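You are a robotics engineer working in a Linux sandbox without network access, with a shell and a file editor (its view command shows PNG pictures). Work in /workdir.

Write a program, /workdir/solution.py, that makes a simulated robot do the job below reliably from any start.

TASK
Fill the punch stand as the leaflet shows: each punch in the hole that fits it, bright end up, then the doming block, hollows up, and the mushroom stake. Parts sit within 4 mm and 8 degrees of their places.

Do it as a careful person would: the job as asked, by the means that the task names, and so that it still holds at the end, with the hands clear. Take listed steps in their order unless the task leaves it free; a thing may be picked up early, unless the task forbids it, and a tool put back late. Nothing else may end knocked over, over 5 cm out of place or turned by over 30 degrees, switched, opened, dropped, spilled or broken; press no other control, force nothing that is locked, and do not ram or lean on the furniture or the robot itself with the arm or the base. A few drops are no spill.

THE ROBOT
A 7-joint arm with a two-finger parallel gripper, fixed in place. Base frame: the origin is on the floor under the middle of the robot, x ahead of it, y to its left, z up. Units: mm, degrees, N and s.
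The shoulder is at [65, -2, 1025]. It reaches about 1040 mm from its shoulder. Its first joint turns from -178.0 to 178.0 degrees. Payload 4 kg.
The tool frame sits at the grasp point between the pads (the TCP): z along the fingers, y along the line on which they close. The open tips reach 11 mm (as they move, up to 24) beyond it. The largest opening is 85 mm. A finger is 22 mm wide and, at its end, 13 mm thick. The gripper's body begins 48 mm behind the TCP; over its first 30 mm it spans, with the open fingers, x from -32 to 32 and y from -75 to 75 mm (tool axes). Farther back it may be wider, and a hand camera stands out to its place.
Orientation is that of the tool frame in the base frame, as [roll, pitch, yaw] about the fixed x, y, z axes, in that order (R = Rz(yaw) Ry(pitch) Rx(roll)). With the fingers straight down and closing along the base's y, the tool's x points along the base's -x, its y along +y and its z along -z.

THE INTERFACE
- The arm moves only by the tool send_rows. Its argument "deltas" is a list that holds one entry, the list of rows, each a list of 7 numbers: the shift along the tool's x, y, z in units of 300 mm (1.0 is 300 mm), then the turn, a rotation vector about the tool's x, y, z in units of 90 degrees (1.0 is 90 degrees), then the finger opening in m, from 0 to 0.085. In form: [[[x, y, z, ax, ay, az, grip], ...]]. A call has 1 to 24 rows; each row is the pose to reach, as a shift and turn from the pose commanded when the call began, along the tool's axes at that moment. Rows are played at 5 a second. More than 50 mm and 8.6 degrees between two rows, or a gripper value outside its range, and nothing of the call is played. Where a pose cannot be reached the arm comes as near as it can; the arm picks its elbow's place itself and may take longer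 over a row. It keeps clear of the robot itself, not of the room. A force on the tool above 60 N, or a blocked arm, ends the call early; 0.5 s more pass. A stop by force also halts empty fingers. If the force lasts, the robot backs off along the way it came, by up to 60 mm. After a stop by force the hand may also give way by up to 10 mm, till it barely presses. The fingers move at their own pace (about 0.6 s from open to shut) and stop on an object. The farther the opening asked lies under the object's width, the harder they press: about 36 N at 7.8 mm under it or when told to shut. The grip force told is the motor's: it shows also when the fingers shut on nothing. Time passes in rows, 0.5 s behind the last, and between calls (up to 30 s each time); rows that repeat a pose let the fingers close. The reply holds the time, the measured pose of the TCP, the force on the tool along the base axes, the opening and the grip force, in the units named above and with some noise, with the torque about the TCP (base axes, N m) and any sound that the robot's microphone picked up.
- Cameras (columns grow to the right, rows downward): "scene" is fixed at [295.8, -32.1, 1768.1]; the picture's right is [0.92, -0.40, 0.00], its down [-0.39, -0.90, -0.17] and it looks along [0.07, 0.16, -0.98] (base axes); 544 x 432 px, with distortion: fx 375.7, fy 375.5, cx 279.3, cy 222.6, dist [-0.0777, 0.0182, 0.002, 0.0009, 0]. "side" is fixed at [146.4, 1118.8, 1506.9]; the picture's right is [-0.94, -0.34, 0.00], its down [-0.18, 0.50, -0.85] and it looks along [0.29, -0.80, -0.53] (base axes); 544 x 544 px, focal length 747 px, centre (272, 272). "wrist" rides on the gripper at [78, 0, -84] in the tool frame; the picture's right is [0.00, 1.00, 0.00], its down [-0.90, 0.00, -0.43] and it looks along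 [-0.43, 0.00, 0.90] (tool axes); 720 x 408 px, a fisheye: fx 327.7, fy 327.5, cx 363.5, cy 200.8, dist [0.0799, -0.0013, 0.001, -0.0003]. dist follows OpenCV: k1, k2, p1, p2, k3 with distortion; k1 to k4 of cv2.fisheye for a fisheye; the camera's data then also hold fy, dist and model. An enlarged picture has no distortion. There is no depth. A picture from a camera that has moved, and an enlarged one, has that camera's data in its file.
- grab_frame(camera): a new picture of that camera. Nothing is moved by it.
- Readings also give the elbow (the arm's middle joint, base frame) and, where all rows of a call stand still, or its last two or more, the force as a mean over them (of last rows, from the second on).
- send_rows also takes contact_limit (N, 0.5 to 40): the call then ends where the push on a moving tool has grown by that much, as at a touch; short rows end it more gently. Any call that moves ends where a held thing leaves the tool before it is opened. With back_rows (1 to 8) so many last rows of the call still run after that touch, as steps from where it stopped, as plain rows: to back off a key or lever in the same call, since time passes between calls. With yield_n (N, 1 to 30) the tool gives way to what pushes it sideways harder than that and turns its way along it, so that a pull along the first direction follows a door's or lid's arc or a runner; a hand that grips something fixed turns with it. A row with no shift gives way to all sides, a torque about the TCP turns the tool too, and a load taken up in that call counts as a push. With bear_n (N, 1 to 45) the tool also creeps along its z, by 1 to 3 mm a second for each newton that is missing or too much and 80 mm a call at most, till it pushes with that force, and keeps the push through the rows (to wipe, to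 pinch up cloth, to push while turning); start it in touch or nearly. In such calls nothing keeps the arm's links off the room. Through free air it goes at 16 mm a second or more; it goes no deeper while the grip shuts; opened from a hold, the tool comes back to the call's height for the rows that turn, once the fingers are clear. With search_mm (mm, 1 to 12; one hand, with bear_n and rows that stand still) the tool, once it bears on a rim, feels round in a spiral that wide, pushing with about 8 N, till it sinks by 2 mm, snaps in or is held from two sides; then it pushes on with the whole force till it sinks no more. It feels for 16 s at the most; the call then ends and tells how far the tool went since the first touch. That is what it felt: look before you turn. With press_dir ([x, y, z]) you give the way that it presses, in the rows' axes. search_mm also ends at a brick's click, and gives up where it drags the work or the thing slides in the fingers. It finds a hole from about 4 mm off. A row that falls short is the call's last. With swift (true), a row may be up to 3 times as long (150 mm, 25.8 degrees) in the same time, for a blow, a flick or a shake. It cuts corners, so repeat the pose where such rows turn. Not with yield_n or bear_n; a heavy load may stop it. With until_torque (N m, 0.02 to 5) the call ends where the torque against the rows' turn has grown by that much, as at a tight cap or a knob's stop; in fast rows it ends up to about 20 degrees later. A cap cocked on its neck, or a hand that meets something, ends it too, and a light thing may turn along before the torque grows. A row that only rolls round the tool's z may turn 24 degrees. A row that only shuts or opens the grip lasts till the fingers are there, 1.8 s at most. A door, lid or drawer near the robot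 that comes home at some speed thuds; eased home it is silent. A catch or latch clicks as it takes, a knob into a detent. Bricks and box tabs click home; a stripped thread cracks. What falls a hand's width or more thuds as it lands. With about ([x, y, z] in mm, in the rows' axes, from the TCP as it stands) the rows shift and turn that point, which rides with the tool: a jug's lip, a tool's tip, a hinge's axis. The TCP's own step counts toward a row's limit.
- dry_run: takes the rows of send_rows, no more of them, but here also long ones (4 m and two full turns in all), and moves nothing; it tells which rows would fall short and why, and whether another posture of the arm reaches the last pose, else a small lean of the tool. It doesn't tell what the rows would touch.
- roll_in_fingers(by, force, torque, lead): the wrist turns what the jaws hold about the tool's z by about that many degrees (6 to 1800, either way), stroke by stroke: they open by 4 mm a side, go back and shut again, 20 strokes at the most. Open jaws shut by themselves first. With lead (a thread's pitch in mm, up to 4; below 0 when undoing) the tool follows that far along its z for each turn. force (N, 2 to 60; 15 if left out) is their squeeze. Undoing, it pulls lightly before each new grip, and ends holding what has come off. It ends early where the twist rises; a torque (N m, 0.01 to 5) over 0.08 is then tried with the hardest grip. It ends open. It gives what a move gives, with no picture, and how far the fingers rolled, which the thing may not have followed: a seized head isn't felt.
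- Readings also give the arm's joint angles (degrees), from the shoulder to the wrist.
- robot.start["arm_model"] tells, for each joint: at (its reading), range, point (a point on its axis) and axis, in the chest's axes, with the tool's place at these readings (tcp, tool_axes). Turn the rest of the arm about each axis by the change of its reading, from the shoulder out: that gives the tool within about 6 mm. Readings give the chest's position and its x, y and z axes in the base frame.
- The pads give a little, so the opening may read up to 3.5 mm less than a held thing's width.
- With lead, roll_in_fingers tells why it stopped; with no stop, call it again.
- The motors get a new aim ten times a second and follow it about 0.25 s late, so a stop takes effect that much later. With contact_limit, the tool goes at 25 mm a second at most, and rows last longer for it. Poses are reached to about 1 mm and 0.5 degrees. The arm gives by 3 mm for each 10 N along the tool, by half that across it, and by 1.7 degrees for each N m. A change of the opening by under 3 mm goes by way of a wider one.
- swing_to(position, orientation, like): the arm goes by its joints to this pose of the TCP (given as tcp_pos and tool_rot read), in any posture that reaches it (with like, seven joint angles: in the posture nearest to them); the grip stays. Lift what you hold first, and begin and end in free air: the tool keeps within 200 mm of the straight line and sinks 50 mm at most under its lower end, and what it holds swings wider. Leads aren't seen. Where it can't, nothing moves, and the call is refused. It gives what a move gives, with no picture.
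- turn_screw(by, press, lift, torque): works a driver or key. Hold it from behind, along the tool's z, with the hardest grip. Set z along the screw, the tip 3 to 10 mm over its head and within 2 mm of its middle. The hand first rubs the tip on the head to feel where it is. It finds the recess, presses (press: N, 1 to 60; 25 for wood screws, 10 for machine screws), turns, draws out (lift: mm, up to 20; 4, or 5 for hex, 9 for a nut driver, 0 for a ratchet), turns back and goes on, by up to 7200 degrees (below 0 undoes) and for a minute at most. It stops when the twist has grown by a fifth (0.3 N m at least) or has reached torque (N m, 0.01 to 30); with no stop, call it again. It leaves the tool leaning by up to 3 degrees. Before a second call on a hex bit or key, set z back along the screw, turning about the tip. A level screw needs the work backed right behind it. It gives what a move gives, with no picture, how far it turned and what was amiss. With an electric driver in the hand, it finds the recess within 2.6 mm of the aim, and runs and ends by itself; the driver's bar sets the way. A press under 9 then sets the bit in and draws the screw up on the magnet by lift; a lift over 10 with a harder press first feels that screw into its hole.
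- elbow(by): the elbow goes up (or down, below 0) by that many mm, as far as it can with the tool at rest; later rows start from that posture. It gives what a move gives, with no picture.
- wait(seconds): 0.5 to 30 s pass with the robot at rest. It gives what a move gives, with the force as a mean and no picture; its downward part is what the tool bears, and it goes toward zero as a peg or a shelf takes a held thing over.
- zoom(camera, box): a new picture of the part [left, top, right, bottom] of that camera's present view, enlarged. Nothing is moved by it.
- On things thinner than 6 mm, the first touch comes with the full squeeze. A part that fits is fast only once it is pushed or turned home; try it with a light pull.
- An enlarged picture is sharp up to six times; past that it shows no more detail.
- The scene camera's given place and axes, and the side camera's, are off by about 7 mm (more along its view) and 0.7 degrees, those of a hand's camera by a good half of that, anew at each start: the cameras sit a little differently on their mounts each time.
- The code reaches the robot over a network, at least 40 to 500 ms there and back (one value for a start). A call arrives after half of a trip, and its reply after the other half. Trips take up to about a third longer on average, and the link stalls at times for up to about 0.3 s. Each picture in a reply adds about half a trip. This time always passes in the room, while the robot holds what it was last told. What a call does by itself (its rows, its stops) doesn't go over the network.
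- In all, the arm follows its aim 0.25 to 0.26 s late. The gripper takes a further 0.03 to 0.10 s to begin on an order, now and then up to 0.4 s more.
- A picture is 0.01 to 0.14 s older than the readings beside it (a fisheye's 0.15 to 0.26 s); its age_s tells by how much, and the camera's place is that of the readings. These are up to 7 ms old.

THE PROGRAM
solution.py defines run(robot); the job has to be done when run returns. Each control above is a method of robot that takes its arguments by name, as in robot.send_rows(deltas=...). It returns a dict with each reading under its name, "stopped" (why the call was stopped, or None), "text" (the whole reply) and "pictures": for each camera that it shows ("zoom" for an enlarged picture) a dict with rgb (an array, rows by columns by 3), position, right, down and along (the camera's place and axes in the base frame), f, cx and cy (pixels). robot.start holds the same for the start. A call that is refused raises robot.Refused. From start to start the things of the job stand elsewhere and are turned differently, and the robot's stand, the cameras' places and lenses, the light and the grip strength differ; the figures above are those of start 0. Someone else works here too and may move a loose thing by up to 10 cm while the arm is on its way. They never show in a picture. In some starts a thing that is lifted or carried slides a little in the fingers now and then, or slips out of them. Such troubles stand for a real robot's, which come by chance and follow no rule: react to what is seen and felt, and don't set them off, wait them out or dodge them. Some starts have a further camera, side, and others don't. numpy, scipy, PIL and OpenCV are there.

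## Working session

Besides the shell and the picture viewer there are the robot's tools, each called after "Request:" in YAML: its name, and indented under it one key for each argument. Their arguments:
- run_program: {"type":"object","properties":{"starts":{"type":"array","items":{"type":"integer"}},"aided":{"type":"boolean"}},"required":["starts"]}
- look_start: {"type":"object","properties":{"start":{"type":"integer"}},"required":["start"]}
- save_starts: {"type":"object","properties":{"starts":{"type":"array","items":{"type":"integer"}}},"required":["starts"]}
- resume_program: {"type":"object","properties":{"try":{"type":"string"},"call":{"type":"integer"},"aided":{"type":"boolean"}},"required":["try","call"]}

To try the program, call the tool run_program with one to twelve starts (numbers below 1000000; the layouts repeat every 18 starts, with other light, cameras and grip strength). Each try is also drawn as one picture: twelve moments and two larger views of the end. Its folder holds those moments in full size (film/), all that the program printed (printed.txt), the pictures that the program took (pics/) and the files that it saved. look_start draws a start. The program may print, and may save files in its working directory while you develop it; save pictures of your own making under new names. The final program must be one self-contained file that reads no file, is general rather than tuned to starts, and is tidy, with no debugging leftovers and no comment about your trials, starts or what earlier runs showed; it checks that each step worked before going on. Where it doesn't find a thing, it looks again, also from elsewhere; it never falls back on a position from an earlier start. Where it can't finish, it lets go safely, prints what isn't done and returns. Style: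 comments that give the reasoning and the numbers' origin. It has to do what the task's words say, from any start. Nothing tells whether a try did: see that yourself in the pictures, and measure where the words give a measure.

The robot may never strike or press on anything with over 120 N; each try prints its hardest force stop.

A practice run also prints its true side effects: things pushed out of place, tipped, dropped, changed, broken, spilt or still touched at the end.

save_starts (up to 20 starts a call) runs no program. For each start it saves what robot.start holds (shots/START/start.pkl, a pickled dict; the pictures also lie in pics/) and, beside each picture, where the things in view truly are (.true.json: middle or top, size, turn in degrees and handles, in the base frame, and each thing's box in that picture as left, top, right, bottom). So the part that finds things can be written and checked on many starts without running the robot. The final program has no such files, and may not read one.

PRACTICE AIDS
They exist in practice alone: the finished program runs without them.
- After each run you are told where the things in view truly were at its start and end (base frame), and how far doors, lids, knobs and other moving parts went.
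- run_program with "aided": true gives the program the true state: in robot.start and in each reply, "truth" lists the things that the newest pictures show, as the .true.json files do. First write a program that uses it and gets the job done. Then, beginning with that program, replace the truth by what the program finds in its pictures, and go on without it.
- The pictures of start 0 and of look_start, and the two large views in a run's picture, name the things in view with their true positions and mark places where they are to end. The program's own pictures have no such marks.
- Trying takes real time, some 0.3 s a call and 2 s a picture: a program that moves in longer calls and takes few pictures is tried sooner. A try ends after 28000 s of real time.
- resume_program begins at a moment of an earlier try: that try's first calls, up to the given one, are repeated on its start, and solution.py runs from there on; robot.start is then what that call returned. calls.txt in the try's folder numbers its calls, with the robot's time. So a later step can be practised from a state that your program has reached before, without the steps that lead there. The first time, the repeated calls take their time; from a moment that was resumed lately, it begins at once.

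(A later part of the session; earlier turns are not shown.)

View /workdir/runs/008_start18/film.png

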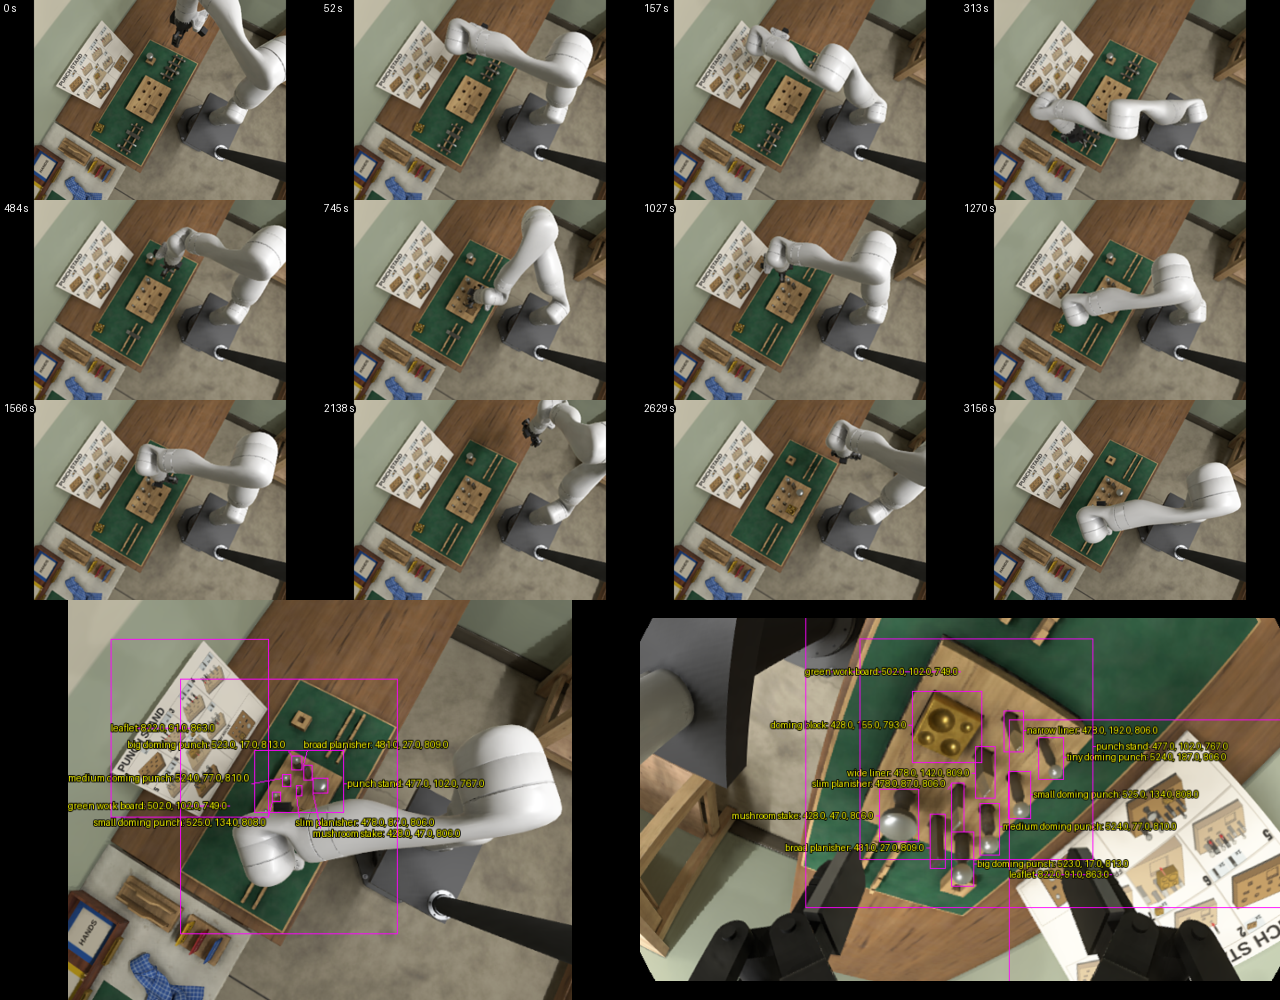

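```bash
cd /workdir && ls && ls src dev runs && wc -l src/*.py && cat src/a_geometry.py src/b_parts.py
```

```text
dev
pics
runs
shots
solution.py
src
start0
v
dev:
aided1.py
base.py
c1.py
exp1.py
k1.py
k2.py
k3.py
k4.py
k5.py
m1.py
m2.py
m3.py
m4.py
m5.py
m6.py
meas.py
mont.py
p0.py
p1.py
p2.py
p3.py
show.py
trace.py
truth.py
x11.npy

runs:
002_start11
003_start11
004_start11
006_start0
006_start8
007_start0
008_start18
008_start22

src:
a_geometry.py
b_parts.py
c_arm.py
d_plan.py
e_motion.py
f_sight.py
g_eyes.py
h_job.py
  127 src/a_geometry.py
  215 src/b_parts.py
  100 src/c_arm.py
  271 src/d_plan.py
   92 src/e_motion.py
  176 src/f_sight.py
  215 src/g_eyes.py
  182 src/h_job.py
 1378 total
"""Fill the punch stand as its leaflet shows.

The scene camera gives a first idea of where the work board lies.  All else is
seen with the wrist camera, whose mounting error is first fitted on the stand.
Each part is then found, gripped, measured in the fingers, lowered into its
hole by touch and looked at again.  Punches lie flat but must end upright, so
they are gripped on a slant; where the arm cannot reach both ends of that move,
the punch is first laid back on its rack the other way round.

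Units are mm, degrees and N.  A pose is a 4 x 4 matrix.  Sizes of the stand, the
parts and the hand were measured in enlarged camera pictures.
"""
from collections import Counter, namedtuple
from itertools import product

import cv2
import numpy as np
from numpy.linalg import inv, norm
from scipy.ndimage import gaussian_filter1d
from scipy.spatial.transform import Rotation


class Setback(Exception):
    """A step did not work out; the part in question is taken up afresh."""


class Refusal(Setback):
    """The robot would not run a control; nothing has moved."""


class Slip(Setback):
    """The part has left the fingers."""


# ---------------------------------------------------------------- geometry

def shift(x=0.0, y=0.0, z=0.0):
    pose = np.eye(4)
    pose[:3, 3] = x, y, z
    return pose


def turn(x=0.0, y=0.0, z=0.0):
    """The turn by this rotation vector."""
    pose = np.eye(4)
    pose[:3, :3] = Rotation.from_rotvec([x, y, z], degrees=True).as_matrix()
    return pose


def carry(pose, points):
    """Points given in the pose's frame, in the frame that the pose is given in."""
    return points @ pose[:3, :3].T + pose[:3, 3]


def difference(start, end):
    """Shift and rotation vector from one pose to another, in the first one's axes."""
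    step = inv(start) @ end
    return step[:3, 3], Rotation.from_matrix(step[:3, :3]).as_rotvec(degrees=True)


def heading(vector):
    return np.degrees(np.arctan2(vector[1], vector[0]))


def ring(radius, z, count=32):
    angle = np.arange(count) * 2 * np.pi / count
    return np.c_[radius * np.cos(angle), radius * np.sin(angle), np.full(count, z)]


def oblong(x0, x1, y0, y1, z):
    return np.array([[x0, y0, z], [x1, y0, z], [x1, y1, z], [x0, y1, z]], float)


def centred(length, width, z):
    return oblong(-length / 2, length / 2, -width / 2, width / 2, z)


def dome(radius, height, z, lowest=0):
    """Rings on an ellipsoid about z, from the latitude `lowest` up to its pole."""
    return np.vstack([ring(radius * np.cos(a), z + height * np.sin(a))
                      for a in np.radians(np.arange(lowest, 90, 10))])


def skin(bottom, top, step):
    """Points about `step` apart on the surface of the solid between two oblongs."""
    sides = (bottom[1] - bottom[0], bottom[3] - bottom[0], top[0] - bottom[0])
    a, b, c = np.meshgrid(*[np.linspace(0, 1, int(np.ceil(norm(s) / step)) + 1) for s in sides])
    outside = (a % 1 == 0) | (b % 1 == 0) | (c % 1 == 0)
    a, b, c = (v[outside][:, None] for v in (a, b, c))
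    low, high = (q[0] + a * (q[1] - q[0]) + b * (q[3] - q[0]) for q in (bottom, top))
    return low + c * (high - low)


# ---------------------------------------------------------------- the hand

FULL_OPENING = 85.0
PAD_HALF_WIDTH = 11.0
# The wrist camera in the tool frame; its axes are right, down and along.
CAMERA = shift(77.0, 0.0, -84.2) @ turn(y=-25.45) @ turn(z=90)


def fingertip(opening):
    """How far the tips reach past the TCP: 11 open, 24 shut, on links 57.5 long."""
    return np.sqrt(57.5 ** 2 - (opening / 2 - 5.7) ** 2) - 33


def finger_solids(opening):
    """Pad, knuckle and the two links of both fingers, each as two oblongs."""
    y, z = opening / 2, fingertip(opening)
    one = [(oblong(-11, 11, y, y + 13, z - 38), oblong(-11, 11, y, y + 13, z)),
           (oblong(-14, 14, y + 3, y + 32, z - 46), oblong(-14, 14, y + 3, y + 16, z - 31)),
           (oblong(-20, 20, 6, 20, -78), oblong(-20, 20, y, y + 14, z - 40)),
           (oblong(-14, 14, 48, 72, -94), oblong(-14, 14, y + 16, y + 32, z - 46))]
    return [(a * [1, side, 1], b * [1, side, 1]) for a, b in one for side in (1, -1)]


def hand_points(opening):
    """Surface points of the hand; dense on the pads, which work in narrow places."""
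    fingers = [skin(a, b, 3 if i < 2 else 7) for i, (a, b) in enumerate(finger_solids(opening))]
    palm = skin(centred(64, 76, -95), centred(60, 60, -58), 12)
    socket = skin(oblong(-56, -36, -17, 17, -120), oblong(-56, -36, -17, 17, -77), 9)
    camera = carry(CAMERA, skin(centred(24, 24, -26), centred(24, 24, 0), 8))
    module = skin(oblong(36, 72, -46, 46, -160), oblong(36, 72, -46, 46, -132), 14)
    wrist = [ring(42, z, 16) for z in range(-260, -89, 17)]
    return np.vstack(fingers + [palm, socket, camera, module] + wrist)


# ---------------------------------------------------------------- the things

# The stand's frame: middle of its top, x toward the row of round holes, z up.
STAND_SIZE = (180.0, 240.0, 45.0)
BOARD_SIZE = (370.0, 740.0, 15.0)
MAT_SIZE = (358.0, 728.0)
BOARD_TOP = 745.0       # first guess of its height; the wrist camera measures it
HOLE_DEPTH, RECESS_DEPTH = 26.0, 10.0
# The board's frame: middle of its top, x away from the robot.  Built onto it are two racks, each of
# two notched rails, and the stake's holder.  These are boxes, given by their low and high corners.
RACKS = np.array([[-54.2, 255.0], [-55.9, -255.0]])
RAILS = [((x + dx - 4, y - 94, 0), (x + dx + 4, y + 94, 17.6)) for x, y in RACKS for dx in (-19.1, 19.1)]
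HOLDER = (72, -253, 0), (118, -207, 24)
NOTCH_HEIGHT = 14.0
OVERHANG = 39.0         # a racked punch's butt is about this far from the rack's middle

Grasp = namedtuple('Grasp', 'pose width cost family')


class Part:
    """A loose part.  Its frame: middle of the end that goes down, z up once seated.

    solids   convex point sets that make up its shape
    marks    lines on its surface, as (points, outward normal), that tell its ends apart
    hole     place and rim size in the stand's top; depth is how far it goes in
    twins    turns about z that leave it looking the same
    lying    turns that set it down in each of the ways it can come to rest; the first
             `steady` of them are fit for putting it down on the mat
    grasps   poses of the tool in its frame; `spare` ones only serve to get it out of a tight spot
    """
    colour = 'steel'
    is_round = False
    marks = spare = ()
    steady = 1

    def __init__(self, name, hole, depth):
        self.name, self.hole, self.depth = name, hole, depth
        self.length = max(s[:, 2].max() for s in self.solids)
        self.width = 2 * max(s[:, 1].max() for s in self.solids)
        self.boxes = [(s.min(0), s.max(0)) for s in self.solids]
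        self.points = np.vstack([skin(oblong(a[0], b[0], a[1], b[1], a[2]),
                                      oblong(a[0], b[0], a[1], b[1], b[2]), 6) for a, b in self.boxes])
        self.pose = None    # where it was last seen
        self.sure = False   # whether that was a good look, and it has not been touched since
        self.notch = None   # the middle of the notch that it came from, in the board's frame
        self.failures = Counter()   # by family of grasps

    def middle(self, pose):
        return carry(pose, np.array([0, 0, self.length / 2]))

    def placed_boxes(self):
        return [] if self.pose is None else [(self.pose, low, high) for low, high in self.boxes]

    def upright(self, pose):
        """Of the poses that look like this one, the one that is nearest to the first way of lying."""
        return max((pose @ twin for twin in self.twins), key=lambda p: p[2, 1] / 2 - p[2, 0])

    def seats(self, stand):
        return [stand @ shift(*self.hole[:2], -self.depth) @ twin for twin in self.twins]


def slanted(angle, flipped):
    """The tool closing along y, its fingers `angle` off -z; flipped puts the camera on the far side."""
    return turn(y=180 - angle) @ turn(z=0 if flipped else 180)


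class Punch(Part):
    def list_grasps(self, rolls, angles, feet):
        """Grips across the shank; at angles under 90 the hand leans toward the bright end.

        `foot` is how near the fingers come to the butt, `past` how far their tips
        pass the axis.  Both should be large, but the rails and the board limit them.
        """
        grasps = []
        for roll, angle, flipped in product(rolls, angles, (False, True)):
            sin, cos = np.sin(np.radians(angle)), abs(np.cos(np.radians(angle)))
            thick, width = self.shank if roll % 180 == 0 else self.shank[::-1]
            hand = slanted(angle, flipped) @ shift(z=-fingertip(width))
            for foot, past in product(feet, (16, 13, 10, 8, 6, 4, 2)):
                pose = turn(z=roll) @ shift(past - PAD_HALF_WIDTH * cos, 0, foot + PAD_HALF_WIDTH * sin) @ hand
                # A round shank touches the pads along its middle only, a flat one over its whole side.
                depth = past - PAD_HALF_WIDTH * cos / 2 + (0 if self.is_round else thick / 2)
                # Unflipped, the camera looks down along the punch at its hole.
                cost = abs(30 - foot) / 15 + (max(0, 14 - depth) / 6) ** 2 + 0.8 * flipped
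                if depth > 1:
                    grasps.append(Grasp(pose, width, cost, (roll, angle, flipped, angle >= 90 and foot)))
        return grasps


class DomingPunch(Punch):
    is_round = True
    twins = [turn(z=a) for a in range(0, 360, 20)]
    lying = [turn(y=90)]

    def __init__(self, name, length, shank, ball, hole_y):
        r, neck, centre = shank / 2, 0.31 * shank, length - ball / 2
        self.solids = [np.vstack([ring(r - 1.6, 0), ring(r, 1.6), ring(r, 60.5), ring(neck, 66)]),
                       np.vstack([ring(neck, 66), ring(neck, centre)]),
                       dome(ball / 2, ball / 2, centre, -85)]
        self.shank = (shank, shank)
        # At a flatter angle the ball would be caught between the fingers' links.
        self.grasps = self.list_grasps((0, 180), (55, 60, 64, 68, 72, 90), range(20, 37, 2))
        self.spare = self.list_grasps((0, 20, -20, 40, -40), (60, 90, 120), (-10, -4, 4, 12, 20, 28, 38))
        super().__init__(name, (47.15, hole_y, shank + 4.4), HOLE_DEPTH)

    def upright(self, pose):
        return pose @ turn(z=heading(-pose[2])) if abs(pose[2, 2]) < 0.9 else pose


class FlatPunch(Punch):
    twins = [turn(), turn(z=180)]

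    def __init__(self, name, length, shank, edge, hole_y, rim):
        thick, wide = self.shank = shank
        shoulder = length - 22      # the bright, ground end is 22 long
        self.solids = [np.vstack([centred(thick - 3, wide - 3, 0), centred(thick, wide, 1.5),
                                  centred(thick, wide, shoulder), centred(*edge, length)])]
        corners = centred(thick, wide, shoulder)
        self.marks = [(np.linspace(corners[i], corners[(i + 1) % 4], 10)[1:-1], np.array(normal))
                      for i, normal in enumerate(([0, -1, 0], [1, 0, 0], [0, 1, 0], [-1, 0, 0]))]
        self.lying = [turn(y=90), turn(y=90) @ turn(z=90)]
        rolls = range(0, 360, 90)
        self.grasps = self.list_grasps(rolls, (24, 26, 28, 31, 35, 40, 45, 50, 55, 60, 64, 68, 72, 90), range(20, 37, 2))
        self.spare = self.list_grasps(rolls, (40, 60, 90, 120, 140), (-10, -4, 4, 12, 20, 28, 38, 46))
        super().__init__(name, (0.0, hole_y, thick + 2.6, rim), HOLE_DEPTH)


class Block(Part):
    colour = 'brass'
    twins = [turn()]    # the leaflet has the largest hollow at the front left
    lying = [turn()] + [turn(y=90) @ turn(z=a) for a in range(0, 360, 90)] + [turn(y=180)]
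    steady = 5

    def __init__(self, name):
        self.solids = [np.vstack([centred(49.5, 49.5, 0), centred(49.5, 49.5, 25.5)])]
        hollows = ((-9, 9, 12.6), (12.3, -12.3, 10), (-14.3, -14.3, 8), (14.2, 14.2, 6.1))
        self.marks = [(ring(r, 26, int(3 * r)) + [x, y, 0], np.array([0, 0, 1])) for x, y, r in hollows]
        self.grasps = [Grasp(shift(z=13) @ turn(z=roll) @ slanted(angle, flipped) @ shift(z=past - fingertip(50)),
                             50, min(angle, 45) / 45 + (6 - past) / 6, (roll, angle, flipped))
                       for roll in range(0, 360, 90) for angle in (0, 15, 30, 45, 90, 135, 180)
                       for flipped in (False, True) for past in (6, 2, -2, -5)]
        super().__init__(name, (-49.8, 52.2, 53.8, 55.2), RECESS_DEPTH)


class Stake(Part):
    twins = [turn(z=a) for a in range(0, 360, 90)]
    # On its side it rests on the rim of its head and the end of its tang.
    lying = [turn(y=79) @ turn(z=a) for a in (0, 30, 60)] + [turn()]

    def __init__(self, name):
        self.solids = [np.vstack([centred(13, 13, 0), centred(16, 16, 1.5), centred(16, 16, 26)]),
                       np.vstack([ring(13, 26), ring(13, 31), ring(9, 36)]),
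                       np.vstack([ring(9, 36), ring(9, 63)]),
                       np.vstack([ring(9, 63), ring(21, 68), dome(21, 7.5, 77)])]
        self.grasps = [Grasp(turn(z=roll) @ shift(z=72) @ slanted(angle, flipped) @ shift(z=10 - fingertip(42)),
                             42, (angle > 0) + abs((roll + 45) % 90 - 45) / 45, (roll, angle, flipped))
                       for roll in range(0, 360, 15) for angle in (0, 30, 45, 80) for flipped in (False, True)]
        super().__init__(name, (-49.8, -55.25, 19.3, 20.5), HOLE_DEPTH)


def parts_in_order():
    """The parts in the leaflet's order."""
    return [DomingPunch('tiny doming punch', 85, 10, 13, 85.3),
            DomingPunch('small doming punch', 88, 13, 17, 32.0),
            DomingPunch('medium doming punch', 92, 16, 21, -25.1),
            DomingPunch('big doming punch', 98, 20, 26, -85.4),
            FlatPunch('narrow liner', 85, (9, 9), (0.6, 8.1), 90.3, 13.5),
            FlatPunch('wide liner', 90, (13, 13), (0.6, 11.7), 39.75, 16.7),
            FlatPunch('slim planisher', 85, (7, 16), (2.4, 16), -14.6, 19.7),
            FlatPunch('broad planisher', 90, (9, 22), (3.5, 22), -75.3, 26.5),
            Block('doming block'),
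            Stake('mushroom stake')]


class Fixture:
    """The stand or the board as the camera sees it: level lines."""
    solids, length = (), 0

    def __init__(self, oblongs, circles=()):
        lines = [np.linspace(a, b, int(np.clip(norm(b - a) / 3, 4, 40)) + 2)[1:-1]
                 for corners in oblongs for a, b in zip(corners, np.roll(corners, 1, 0))]
        self.marks = [(line, np.array([0, 0, 1])) for line in lines + list(circles)]


class Obstacles:
    """Boxes, each given as (pose, low corner, high corner)."""

    def __init__(self, boxes):
        self.frames = np.array([inv(pose @ shift(*np.add(a, b) / 2)) for pose, a, b in boxes])
        self.halves = np.array([np.subtract(b, a) / 2 for _, a, b in boxes])

    def distance(self, points, far=40.0):
        """The least distance of the points from any box, up to `far`; below 0 inside one."""
        points = np.ascontiguousarray(points.T)
        low, high = points.min(1), points.max(1)
        turns, offsets = self.frames[:, :3, :3], self.frames[:, :3, 3]
        apart = np.abs(turns @ (low + high) / 2 + offsets) - self.halves - np.abs(turns) @ (high - low) / 2
        least = far
        for i in np.flatnonzero(apart.max(1) < far):
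            out = np.abs(turns[i] @ points + offsets[i, :, None]) - self.halves[i, :, None]
            worst = out.max(0)
            near = worst < least
            if near.any():
                least = min(least, (norm(np.maximum(out[:, near], 0), axis=0) + np.minimum(worst[near], 0)).min())
        return least

    def hides(self, points, eye):
        """Which of the points lie in or behind a box, seen from `eye`; what rests on a box is not in it."""
        turns, offsets, halves = self.frames[:, :3, :3], self.frames[:, :3, 3:], self.halves[:, :, None] - 1
        starts = turns @ points.T + offsets
        ways = turns @ eye[:, None] + offsets - starts + 1e-9
        near, far = (-np.copysign(halves, ways) - starts) / ways, (np.copysign(halves, ways) - starts) / ways
        return (np.maximum(near.max(1), 0) < np.minimum(far.min(1), 1)).any(0)
```

```bash
cd /workdir && cat src/c_arm.py src/d_plan.py
```

```text
# ---------------------------------------------------------------- the arm

def pose_of(reading):
    pose = shift(*reading['tcp_pos'])
    pose[:3, :3] = Rotation.from_euler('xyz', reading['tool_rot'], degrees=True).as_matrix()
    return pose


class Kinematics:
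    """The arm model from robot.start; every method takes many postures at once."""
    LEVER = 300.0   # mm that count like one radian: the length from the wrist to the TCP

    def __init__(self, start):
        model = start['arm_model']
        chest = np.array(start['chest axes'], float)
        self.at = np.array(model['at'], float)
        self.low, self.high = np.array(model['range'], float).T
        self.axes = np.array(model['axis'], float) @ chest
        self.axes /= norm(self.axes, axis=1)[:, None]
        self.points = np.array(model['point'], float) @ chest + start['chest position']
        self.tool = pose_of(start)
        self.shoulder = self.points[1]
        self.cross = np.array([np.cross(np.eye(3), axis) for axis in self.axes])
        # Starting points for the solver: elbow up, the wrist any way.
        self.seeds = np.random.default_rng(0).uniform([-50, 10, -80, 30, -170, -100, -170],
                                                      [50, 70, 80, 130, 170, 100, 170], (40, 7))

    def forward(self, postures):
        """Tool poses, and each joint's place and axis."""
        angles = np.radians(postures - self.at)[:, :, None, None]
        turns = np.eye(3) + np.sin(angles) * self.cross + (1 - np.cos(angles)) * (self.cross @ self.cross)
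        rotation, offset = np.tile(np.eye(3), (len(postures), 1, 1)), np.zeros((len(postures), 3))
        places, axes = [], []
        for i, point in enumerate(self.points):
            places.append(rotation @ point + offset)
            axes.append(rotation @ self.axes[i])
            rotation = rotation @ turns[:, i]
            offset = places[-1] - rotation @ point
        poses = np.tile(np.eye(4), (len(postures), 1, 1))
        poses[:, :3, :3], poses[:, :3, 3] = rotation, offset
        return poses @ self.tool, np.stack(places, 1), np.stack(axes, 1)

    def pose(self, posture):
        return self.forward(posture[None])[0][0]

    def solve(self, postures, goals, place_only=False, rounds=25):
        """Damped least squares toward the goal poses: the postures, and how far each still is off."""
        postures = np.array(postures, float)
        size = 3 if place_only else 6
        for _ in range(rounds):
            poses, places, axes = self.forward(postures)
            twist = Rotation.from_matrix(goals[..., :3, :3] @ poses[:, :3, :3].transpose(0, 2, 1)).as_rotvec()
            error = np.c_[goals[..., :3, 3] - poses[:, :3, 3], self.LEVER * twist][:, :size]
            if np.abs(error).max() < 0.05:
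                break
            jacobian = np.concatenate([np.cross(axes, poses[:, None, :3, 3] - places), self.LEVER * axes], 2)
            jacobian = jacobian[:, :, :size]
            square = jacobian.transpose(0, 2, 1) @ jacobian + 15.0 ** 2 * np.eye(size)
            step = np.degrees(jacobian @ np.linalg.solve(square, error[:, :, None]))[:, :, 0]
            postures += step / np.maximum(1, np.abs(step).max(1, keepdims=True) / 30)
            if place_only:
                postures = np.clip(postures, self.low + 4, self.high - 4)
        return postures, norm(error, axis=1)

    def strain(self, postures):
        """A cost for being near a joint's limit, a straight elbow or wrist, or an odd posture."""
        margin = np.minimum(postures - self.low, self.high - postures)
        elbow = self.forward(postures)[1][:, 3] - self.shoulder
        cost = (np.maximum(0, 1 - margin / 20) ** 2).sum(1) * 4 + (postures[:, 2] / 90) ** 2
        cost += 3 * np.maximum(0, 1 - np.abs(postures[:, 5]) / 20) ** 2
        cost += 3 * np.maximum(0, 1 - postures[:, 3] / 35) ** 2
        # The elbow stays high, and ahead of the camera mast on the robot's stand.
        allowed = (margin.min(1) > 4) & (postures[:, 3] > 12) & (elbow[:, 2] > 60) & (elbow[:, 0] > -30)
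        return np.where(allowed, cost, np.inf)

    def within_reach(self, pose):
        """Quick test on the wrist, 309 behind the TCP: the elbow's range sets these distances."""
        return 240 < norm(carry(pose, np.array([0, 0, -309.0])) - self.shoulder) < 740

    def postures(self, poses, near=None):
        """Postures at poses[0] from which straight moves through the others are possible.

        Gives the postures at the first and at the last pose, and their strains.
        """
        if not all(self.within_reach(pose) for pose in poses):
            return np.empty((0, 7)), np.empty((0, 7)), np.empty(0)
        seeds = self.seeds + [heading(carry(poses[0], np.array([0, 0, -309.0])) - self.shoulder), 0, 0, 0, 0, 0, 0]
        first, off = self.solve(seeds if near is None else np.vstack([seeds, near]), poses[0])
        first = (first + 180) % 360 - 180
        strain = np.where(off < 1, self.strain(first), np.inf)
        last = first
        for pose in poses[1:]:
            before = last
            last, off = self.solve(before, pose, rounds=10)
            smooth = (off < 1) & (np.abs(last - before).max(1) < 30)
            strain = np.maximum(strain, np.where(smooth, self.strain(last), np.inf))
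        good = np.isfinite(strain)
        return first[good], last[good], strain[good]


# ---------------------------------------------------------------- planning

GAP = 12.0          # the fingers open this much wider than what they take or leave
STAND_OFF = 60.0    # length of the straight approach and retreat along the fingers
HOVER = 14.0        # a carried part stops this far over the rim or rest it goes to
LEAST_SLOPE = 0.28  # the fingers point down by at least this sine, which keeps the forearm off the bench

# One carry: the grasp, the pose the part is taken to and whether that is its seat, how far short
# of it the fingers must let go, and the postures before the approach and over the goal.
Leg = namedtuple('Leg', 'grasp goal seated short before over')


def effort(change):
    """A cost for a change of posture; the last joint counts least, as it only rolls the hand."""
    return np.abs(change) @ [1, 1, 1, 1, 1, 1, 0.4] / 300


class Planner:
    """What is known of the bench, and the moves that are free of it."""

    def __init__(self, arm, parts):
        self.arm, self.parts = arm, parts
        self.board = self.stand = None
        self.hands = {}

    def hand(self, opening):
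        opening = round(min(opening, FULL_OPENING))
        if opening not in self.hands:
            self.hands[opening] = hand_points(opening)
        return self.hands[opening]

    # ---- what is in the way

    def fixtures(self):
        """Table, board, stand, racks and the stake's holder."""
        length, width, height = np.array(BOARD_SIZE) / [2, 2, 1]
        boxes = [(self.board, (-length - 120, -900, -200), (500, 900, -height)),
                 (self.board, (-length, -width, -height), (length, width, 0))]
        if self.stand is not None:
            length, width, height = np.array(STAND_SIZE) / [2, 2, 1]
            boxes.append((self.stand, (-length, -width, -height), (length, width, 0)))
        return boxes + [(self.board, a, b) for a, b in RAILS + [HOLDER]]

    def others(self, but):
        return [box for part in self.parts if part is not but for box in part.placed_boxes()]

    def obstacles(self, but=None):
        length, width, _ = np.array(BOARD_SIZE) / 2
        # The leaflet leans back by 33 degrees from the board's far edge, with a wall behind it.
        boxes = self.fixtures() + [(self.board @ shift(length + 8, 0, -15) @ turn(y=33), (0, -400, 0), (200, 400, 330)),
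                                   (self.board, (length + 220, -900, 0), (900, 900, 1200))]
        # Past the board's ends there may be other things, up to 60 over it.
        free = max([width + 100] + [abs(carry(inv(self.board), p.pose[:3, 3])[1]) + 90
                                    for p in self.parts if p.pose is not None])
        boxes += [(self.board, (-400, y, 0), (500, y + 500, 60)) for y in (free, -free - 500)]
        return Obstacles(boxes + self.others(but))

    def clearance(self, obstacles, opening, poses):
        return min(obstacles.distance(carry(pose, self.hand(opening)), 4) for pose in poses)

    # ---- ways for the arm

    def is_free(self, path, points, obstacles, margin, floor):
        """Whether the hand's points and the arm's links stay clear along straight moves of the joints."""
        steps = [np.linspace(a, b, int(np.abs(b - a).max() / 2.5) + 2)[1:] for a, b in zip(path, path[1:])]
        poses, places, _ = self.arm.forward(np.vstack(steps))
        elbows, wrists = places[:, 3], places[:, 5]
        links = np.vstack([elbows, (elbows + wrists) / 2, wrists])
        # The links are 50 in radius; the hand also keeps off the arm's own column.
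        hands = np.vstack([poses[:, :3, 3], places[:, 6]])
        if obstacles.distance(links, 70) < 70 or norm(hands[:, :2] - self.arm.points[0, :2], axis=1).min() < 140:
            return False
        if (poses[:, 2, :3] @ points.T + poses[:, 2, 3:]).min() < floor:
            return False
        return all(obstacles.distance(carry(pose, points), margin) >= margin for pose in poses)

    def route(self, start, end, points, obstacles, loaded, least_rise=0):
        """Postures that lead from one posture to another, or None.

        The joints turn evenly while the TCP is held to a level line, as low as
        is free: that keeps a load over the board and close to it.
        """
        ends = self.arm.forward(np.array([start, end]))[0]
        margin = min(10, min(obstacles.distance(carry(pose, points)) for pose in ends) - 1)
        # Parts may have been moved unseen, so the way does not dip toward the board either.
        floor = min(self.board[2, 3] + 70, min(carry(pose, points)[:, 2].min() for pose in ends) - 3)
        span = np.abs(end - start).max()
        if (not loaded or span < 8) and not least_rise:
            path = np.linspace(start, end, int(span / 60) + 2)
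            if self.is_free(path, points, obstacles, margin + 10 * (span > 30 and margin == 10), floor):
                return list(path[1:])
        count = int(max(span / (30 if loaded else 45), norm(ends[1, :3, 3] - ends[0, :3, 3]) / 150)) + 2
        for rise in least_rise + np.array([0, 30, 60, 100, 150, 220, 300]):
            line = np.linspace(ends[0], ends[1], count)
            line[:, 2, 3] = ends[:, 2, 3].max() + rise
            bends = self.arm.solve(np.linspace(start, end, count), line, place_only=True)[0]
            path = [start]
            for posture in [*bends, end]:
                if np.abs(posture - path[-1]).max() > 1:
                    path.append(posture)
            if len(path) == 1 or self.is_free(path, points, obstacles, margin, floor):
                return path[1:-1] + [end]
        return None

    def vantage(self, target, distance, tilt, yaws, now):
        """A posture in which the camera sees the target about `tilt` from above, heading for one of the `yaws`."""
        wishes = np.array([(t, y) for t in range(-30, 51, 10) for y in range(-180, 180, 30)], float)
        goals = np.array([shift(*target) @ turn(z=y) @ turn(y=180 - t) @ turn(z=90) @ shift(z=-distance)
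                          for t, y in wishes]) @ inv(CAMERA)
        hand, obstacles = self.hand(FULL_OPENING), self.obstacles()
        cost = np.abs(wishes[:, 0] - tilt) / 8
        if yaws is not None:
            cost += np.abs((wishes[:, 1:] - yaws + 180) % 360 - 180).min(1) / 30
        # The line of sight should be free from 35 before the target on.
        cost += [3 * obstacles.hides((eye * 35 + target * (distance - 35))[None] / distance, eye)[0]
                 for eye in (goals @ CAMERA)[:, :3, 3]]
        seeds = np.tile([heading(target - self.arm.shoulder), 35, 0, 85, 0, 60, 0], (len(goals), 1))
        seeds[:, 6] = seeds[:, 0] - wishes[:, 1]
        postures, off = self.arm.solve(np.vstack([seeds, np.tile(now, (len(goals), 1))]), np.vstack([goals, goals]))
        postures = (postures + 180) % 360 - 180
        cost = np.tile(cost, 2) + self.arm.strain(postures) + effort(postures - now)
        for i in np.argsort(cost):
            if off[i] < 1 and np.isfinite(cost[i]):
                if obstacles.distance(carry(self.arm.pose(postures[i]), hand)) > 25:
                    return postures[i]
        raise Setback('there is no place to look from')

    # ---- places for the parts

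    def is_seated(self, part):
        """Whether the part was seen in its hole, well within the 4 mm and 8 degrees that are allowed."""
        if not part.sure:
            return False
        seat = part.seats(self.stand)[0]
        # A hole leaves a punch or the stake no choice in how it is turned; the block could go in four ways.
        axes = (0, 2) if isinstance(part, Block) else (2,)
        return (norm(part.middle(part.pose) - part.middle(seat)) < 3
                and all(part.pose[:3, i] @ seat[:3, i] > np.cos(np.radians(6)) for i in axes))

    def likely_poses(self, part):
        """Where a part may well be: as last seen, in its seat, or the stake in its holder."""
        poses = part.seats(self.stand)[:1] + ([] if part.pose is None else [part.pose])
        return poses + [self.board @ shift(*np.mean(HOLDER, 0)[:2], 4)] if isinstance(part, Stake) else poses

    def lift(self, part, pose):
        """How far straight up frees the part from a hole, holder or notch at this pose."""
        holder = self.board @ shift(*np.mean(HOLDER, 0)[:2], HOLDER[1][2])
        depth = 10
        for top, size in ((self.stand, STAND_SIZE), (holder, np.subtract(*HOLDER[::-1]))):
            points = carry(inv(top) @ pose, part.points)
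            depth = -points[(np.abs(points[:, :2]) < np.divide(size[:2], 2)).all(1), 2].min(initial=-depth)
        return HOVER + depth

    def rests(self, part):
        """Places to put the part down for a new grip."""
        # A punch's own notch, or one that a punch at least as wide has left; either way round.
        for other in sorted(self.parts, key=lambda p: p is not part) if isinstance(part, Punch) else ():
            if other.notch is not None and other.width >= part.width:
                notch = self.board @ other.notch
                if Obstacles(self.others(part) + self.fixtures()[2:3]).distance(
                        carry(notch, np.outer(np.arange(-55, 56, 5), [1, 0, 0]) + [0, 0, 5])) > part.width / 2 + 6:
                    for way in (0, 180):
                        for lying, height in zip(part.lying, part.shank):
                            yield notch @ shift(z=height / 2) @ turn(z=way) @ lying @ shift(z=-OVERHANG)
        # What does not roll can also go on the mat, at the roomiest spot of either half.
        things = Obstacles(self.fixtures()[2:] + self.others(part))
        for lying, side in () if part.is_round else product(part.lying[:part.steady], (1, -1)):
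            spots = [self.board @ shift(x, side * y) for x in range(-130, 131, 20) for y in range(0, 321, 20)]
            spot = max(spots, key=lambda s: things.distance(carry(s, ring(1, 15, 3)), 80)
                       - norm(s[:2, 3] - self.arm.shoulder[:2]) / 20)
            for way in range(0, 360, 45):
                rest = spot @ turn(z=way) @ lying @ shift(z=-part.length / 2)
                rest = shift(z=self.board[2, 3] - carry(rest, np.vstack(part.solids))[:, 2].min()) @ rest
                if things.distance(carry(rest, part.points)) > 8:
                    yield rest

    # ---- carries

    def grips(self, part, grasps, source, obstacles):
        """The best free grasp of each family on the part lying at `source`, with its cost."""
        best = {}
        for grasp in sorted(grasps, key=lambda g: g.cost):
            pick = source @ grasp.pose
            cost, known = grasp.cost + 1.5 * part.failures[grasp.family], best.get(grasp.family, (np.inf,))[0]
            if pick[2, 2] > -LEAST_SLOPE or cost >= known or not self.arm.within_reach(pick):
                continue
            # A few of the hand's points rule out most grasps quickly.
            if obstacles.distance(carry(pick, self.hand(grasp.width + GAP)[::11]), 1) < 1:
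                continue
            room = self.clearance(obstacles, grasp.width + GAP, [pick])
            if room >= 1:
                room = min(room, self.clearance(obstacles, grasp.width, [pick]),
                           self.clearance(obstacles, grasp.width + GAP, [pick @ shift(z=-d) for d in (12, 25, 45)]))
            cost += max(0, 2.5 - room) ** 2
            if room >= 1 and cost < known:
                best[grasp.family] = cost, grasp
        return list(best.values())

    def shortfall(self, part, grasp, goal, seated, obstacles):
        """How far above `goal` the part must be let go for the hand to stay free, or None.

        With half of its depth in the hole a part is guided, and slides the rest of the way.
        """
        opening = grasp.width + GAP
        for short in np.arange(0, part.depth / 2 + 1 if seated else 5, 2.0):
            place = shift(z=short) @ goal @ grasp.pose
            if self.clearance(obstacles, opening, [place]) >= (2.5 if seated else 1.5):
                way = [shift(z=20) @ place, shift(z=40) @ place, place @ shift(z=-20), place @ shift(z=-STAND_OFF)]
                return short if self.clearance(obstacles, opening, way) >= 1.5 else None
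        return None

    def leg(self, part, source, grips, goals, seated, now, held=False):
        """The best carry from `source` to one of the goals, or None; `held` says that the part is in the hand."""
        obstacles = self.obstacles(but=part)
        options = []
        for (cost, grasp), goal in product(grips, goals):
            place = goal @ grasp.pose
            if place[2, 2] < -LEAST_SLOPE and self.arm.within_reach(place):
                options.append((cost + norm(difference(source, goal)[1]) / 150, grasp, goal))
        least, best, picks = np.inf, None, {}
        for cost, grasp, goal in sorted(options, key=lambda option: option[0]):
            if cost >= least:
                break
            if grasp.family not in picks:
                pick = source @ grasp.pose
                way = [pick @ shift(z=-STAND_OFF), pick, shift(z=self.lift(part, source)) @ pick]
                picks[grasp.family] = (now[None], now[None], np.zeros(1)) if held else self.arm.postures(way, now)
            before, lifted, pick_strain = picks[grasp.family]
            short = self.shortfall(part, grasp, goal, seated, obstacles) if len(before) else None
            if short is None:
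                continue
            place = shift(z=short) @ goal @ grasp.pose
            way = [shift(z=self.lift(part, goal)) @ goal @ grasp.pose, place, place @ shift(z=-STAND_OFF)]
            over, _, place_strain = self.arm.postures(way, lifted[np.argsort(pick_strain)[:12]])
            if not len(over):
                continue
            travel = effort(lifted[:, None] - over) + effort(before - now)[:, None] / 4
            total = cost + short / (10 if seated else 2) + pick_strain[:, None] + place_strain + travel
            points = np.vstack([self.hand(grasp.width), carry(inv(grasp.pose), part.points)])
            for i, j in zip(*np.unravel_index(np.argsort(total, None)[:24:4], total.shape)):
                if total[i, j] < least and self.route(lifted[i], over[j], points, obstacles, True) is not None:
                    least, best = total[i, j], Leg(grasp, goal, seated, short, before[i], over[j])
        return best

    def plan(self, part, now, held=None, direct=True):
        """The next carry for this part; `held` is the grasp on it, if it is in the hand already.

        Best is straight to its seat, then to a rest from which it can be seated, then to any other rest.
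        """
        obstacles, seats = self.obstacles(but=part), part.seats(self.stand)
        grips = [(0, held)] if held else self.grips(part, part.grasps, part.pose, obstacles)
        leg = self.leg(part, part.pose, grips, seats, True, now, bool(held)) if direct else None
        if leg is not None:
            return leg
        if not held:
            grips += [(cost + 1, grasp._replace(family=(*grasp.family, 'spare')))
                      for cost, grasp in self.grips(part, part.spare, part.pose, obstacles)]
        twins = [turn(z=a) for a in range(-40, 41, 20)] if part.is_round else part.twins
        fallback = None
        for rest in self.rests(part) if grips else ():
            if not held and norm(carry(rest, part.points) - carry(part.pose, part.points), axis=1).max() < 5:
                continue
            leg = self.leg(part, part.pose, grips, [rest @ twin for twin in twins], False, now, bool(held))
            if leg and self.leg(part, rest, self.grips(part, part.grasps, rest, obstacles), seats, True, now):
                return leg
            fallback = fallback or leg
        if fallback is None:
            raise Setback('the arm cannot take it anywhere from where it is')
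        return fallback
```

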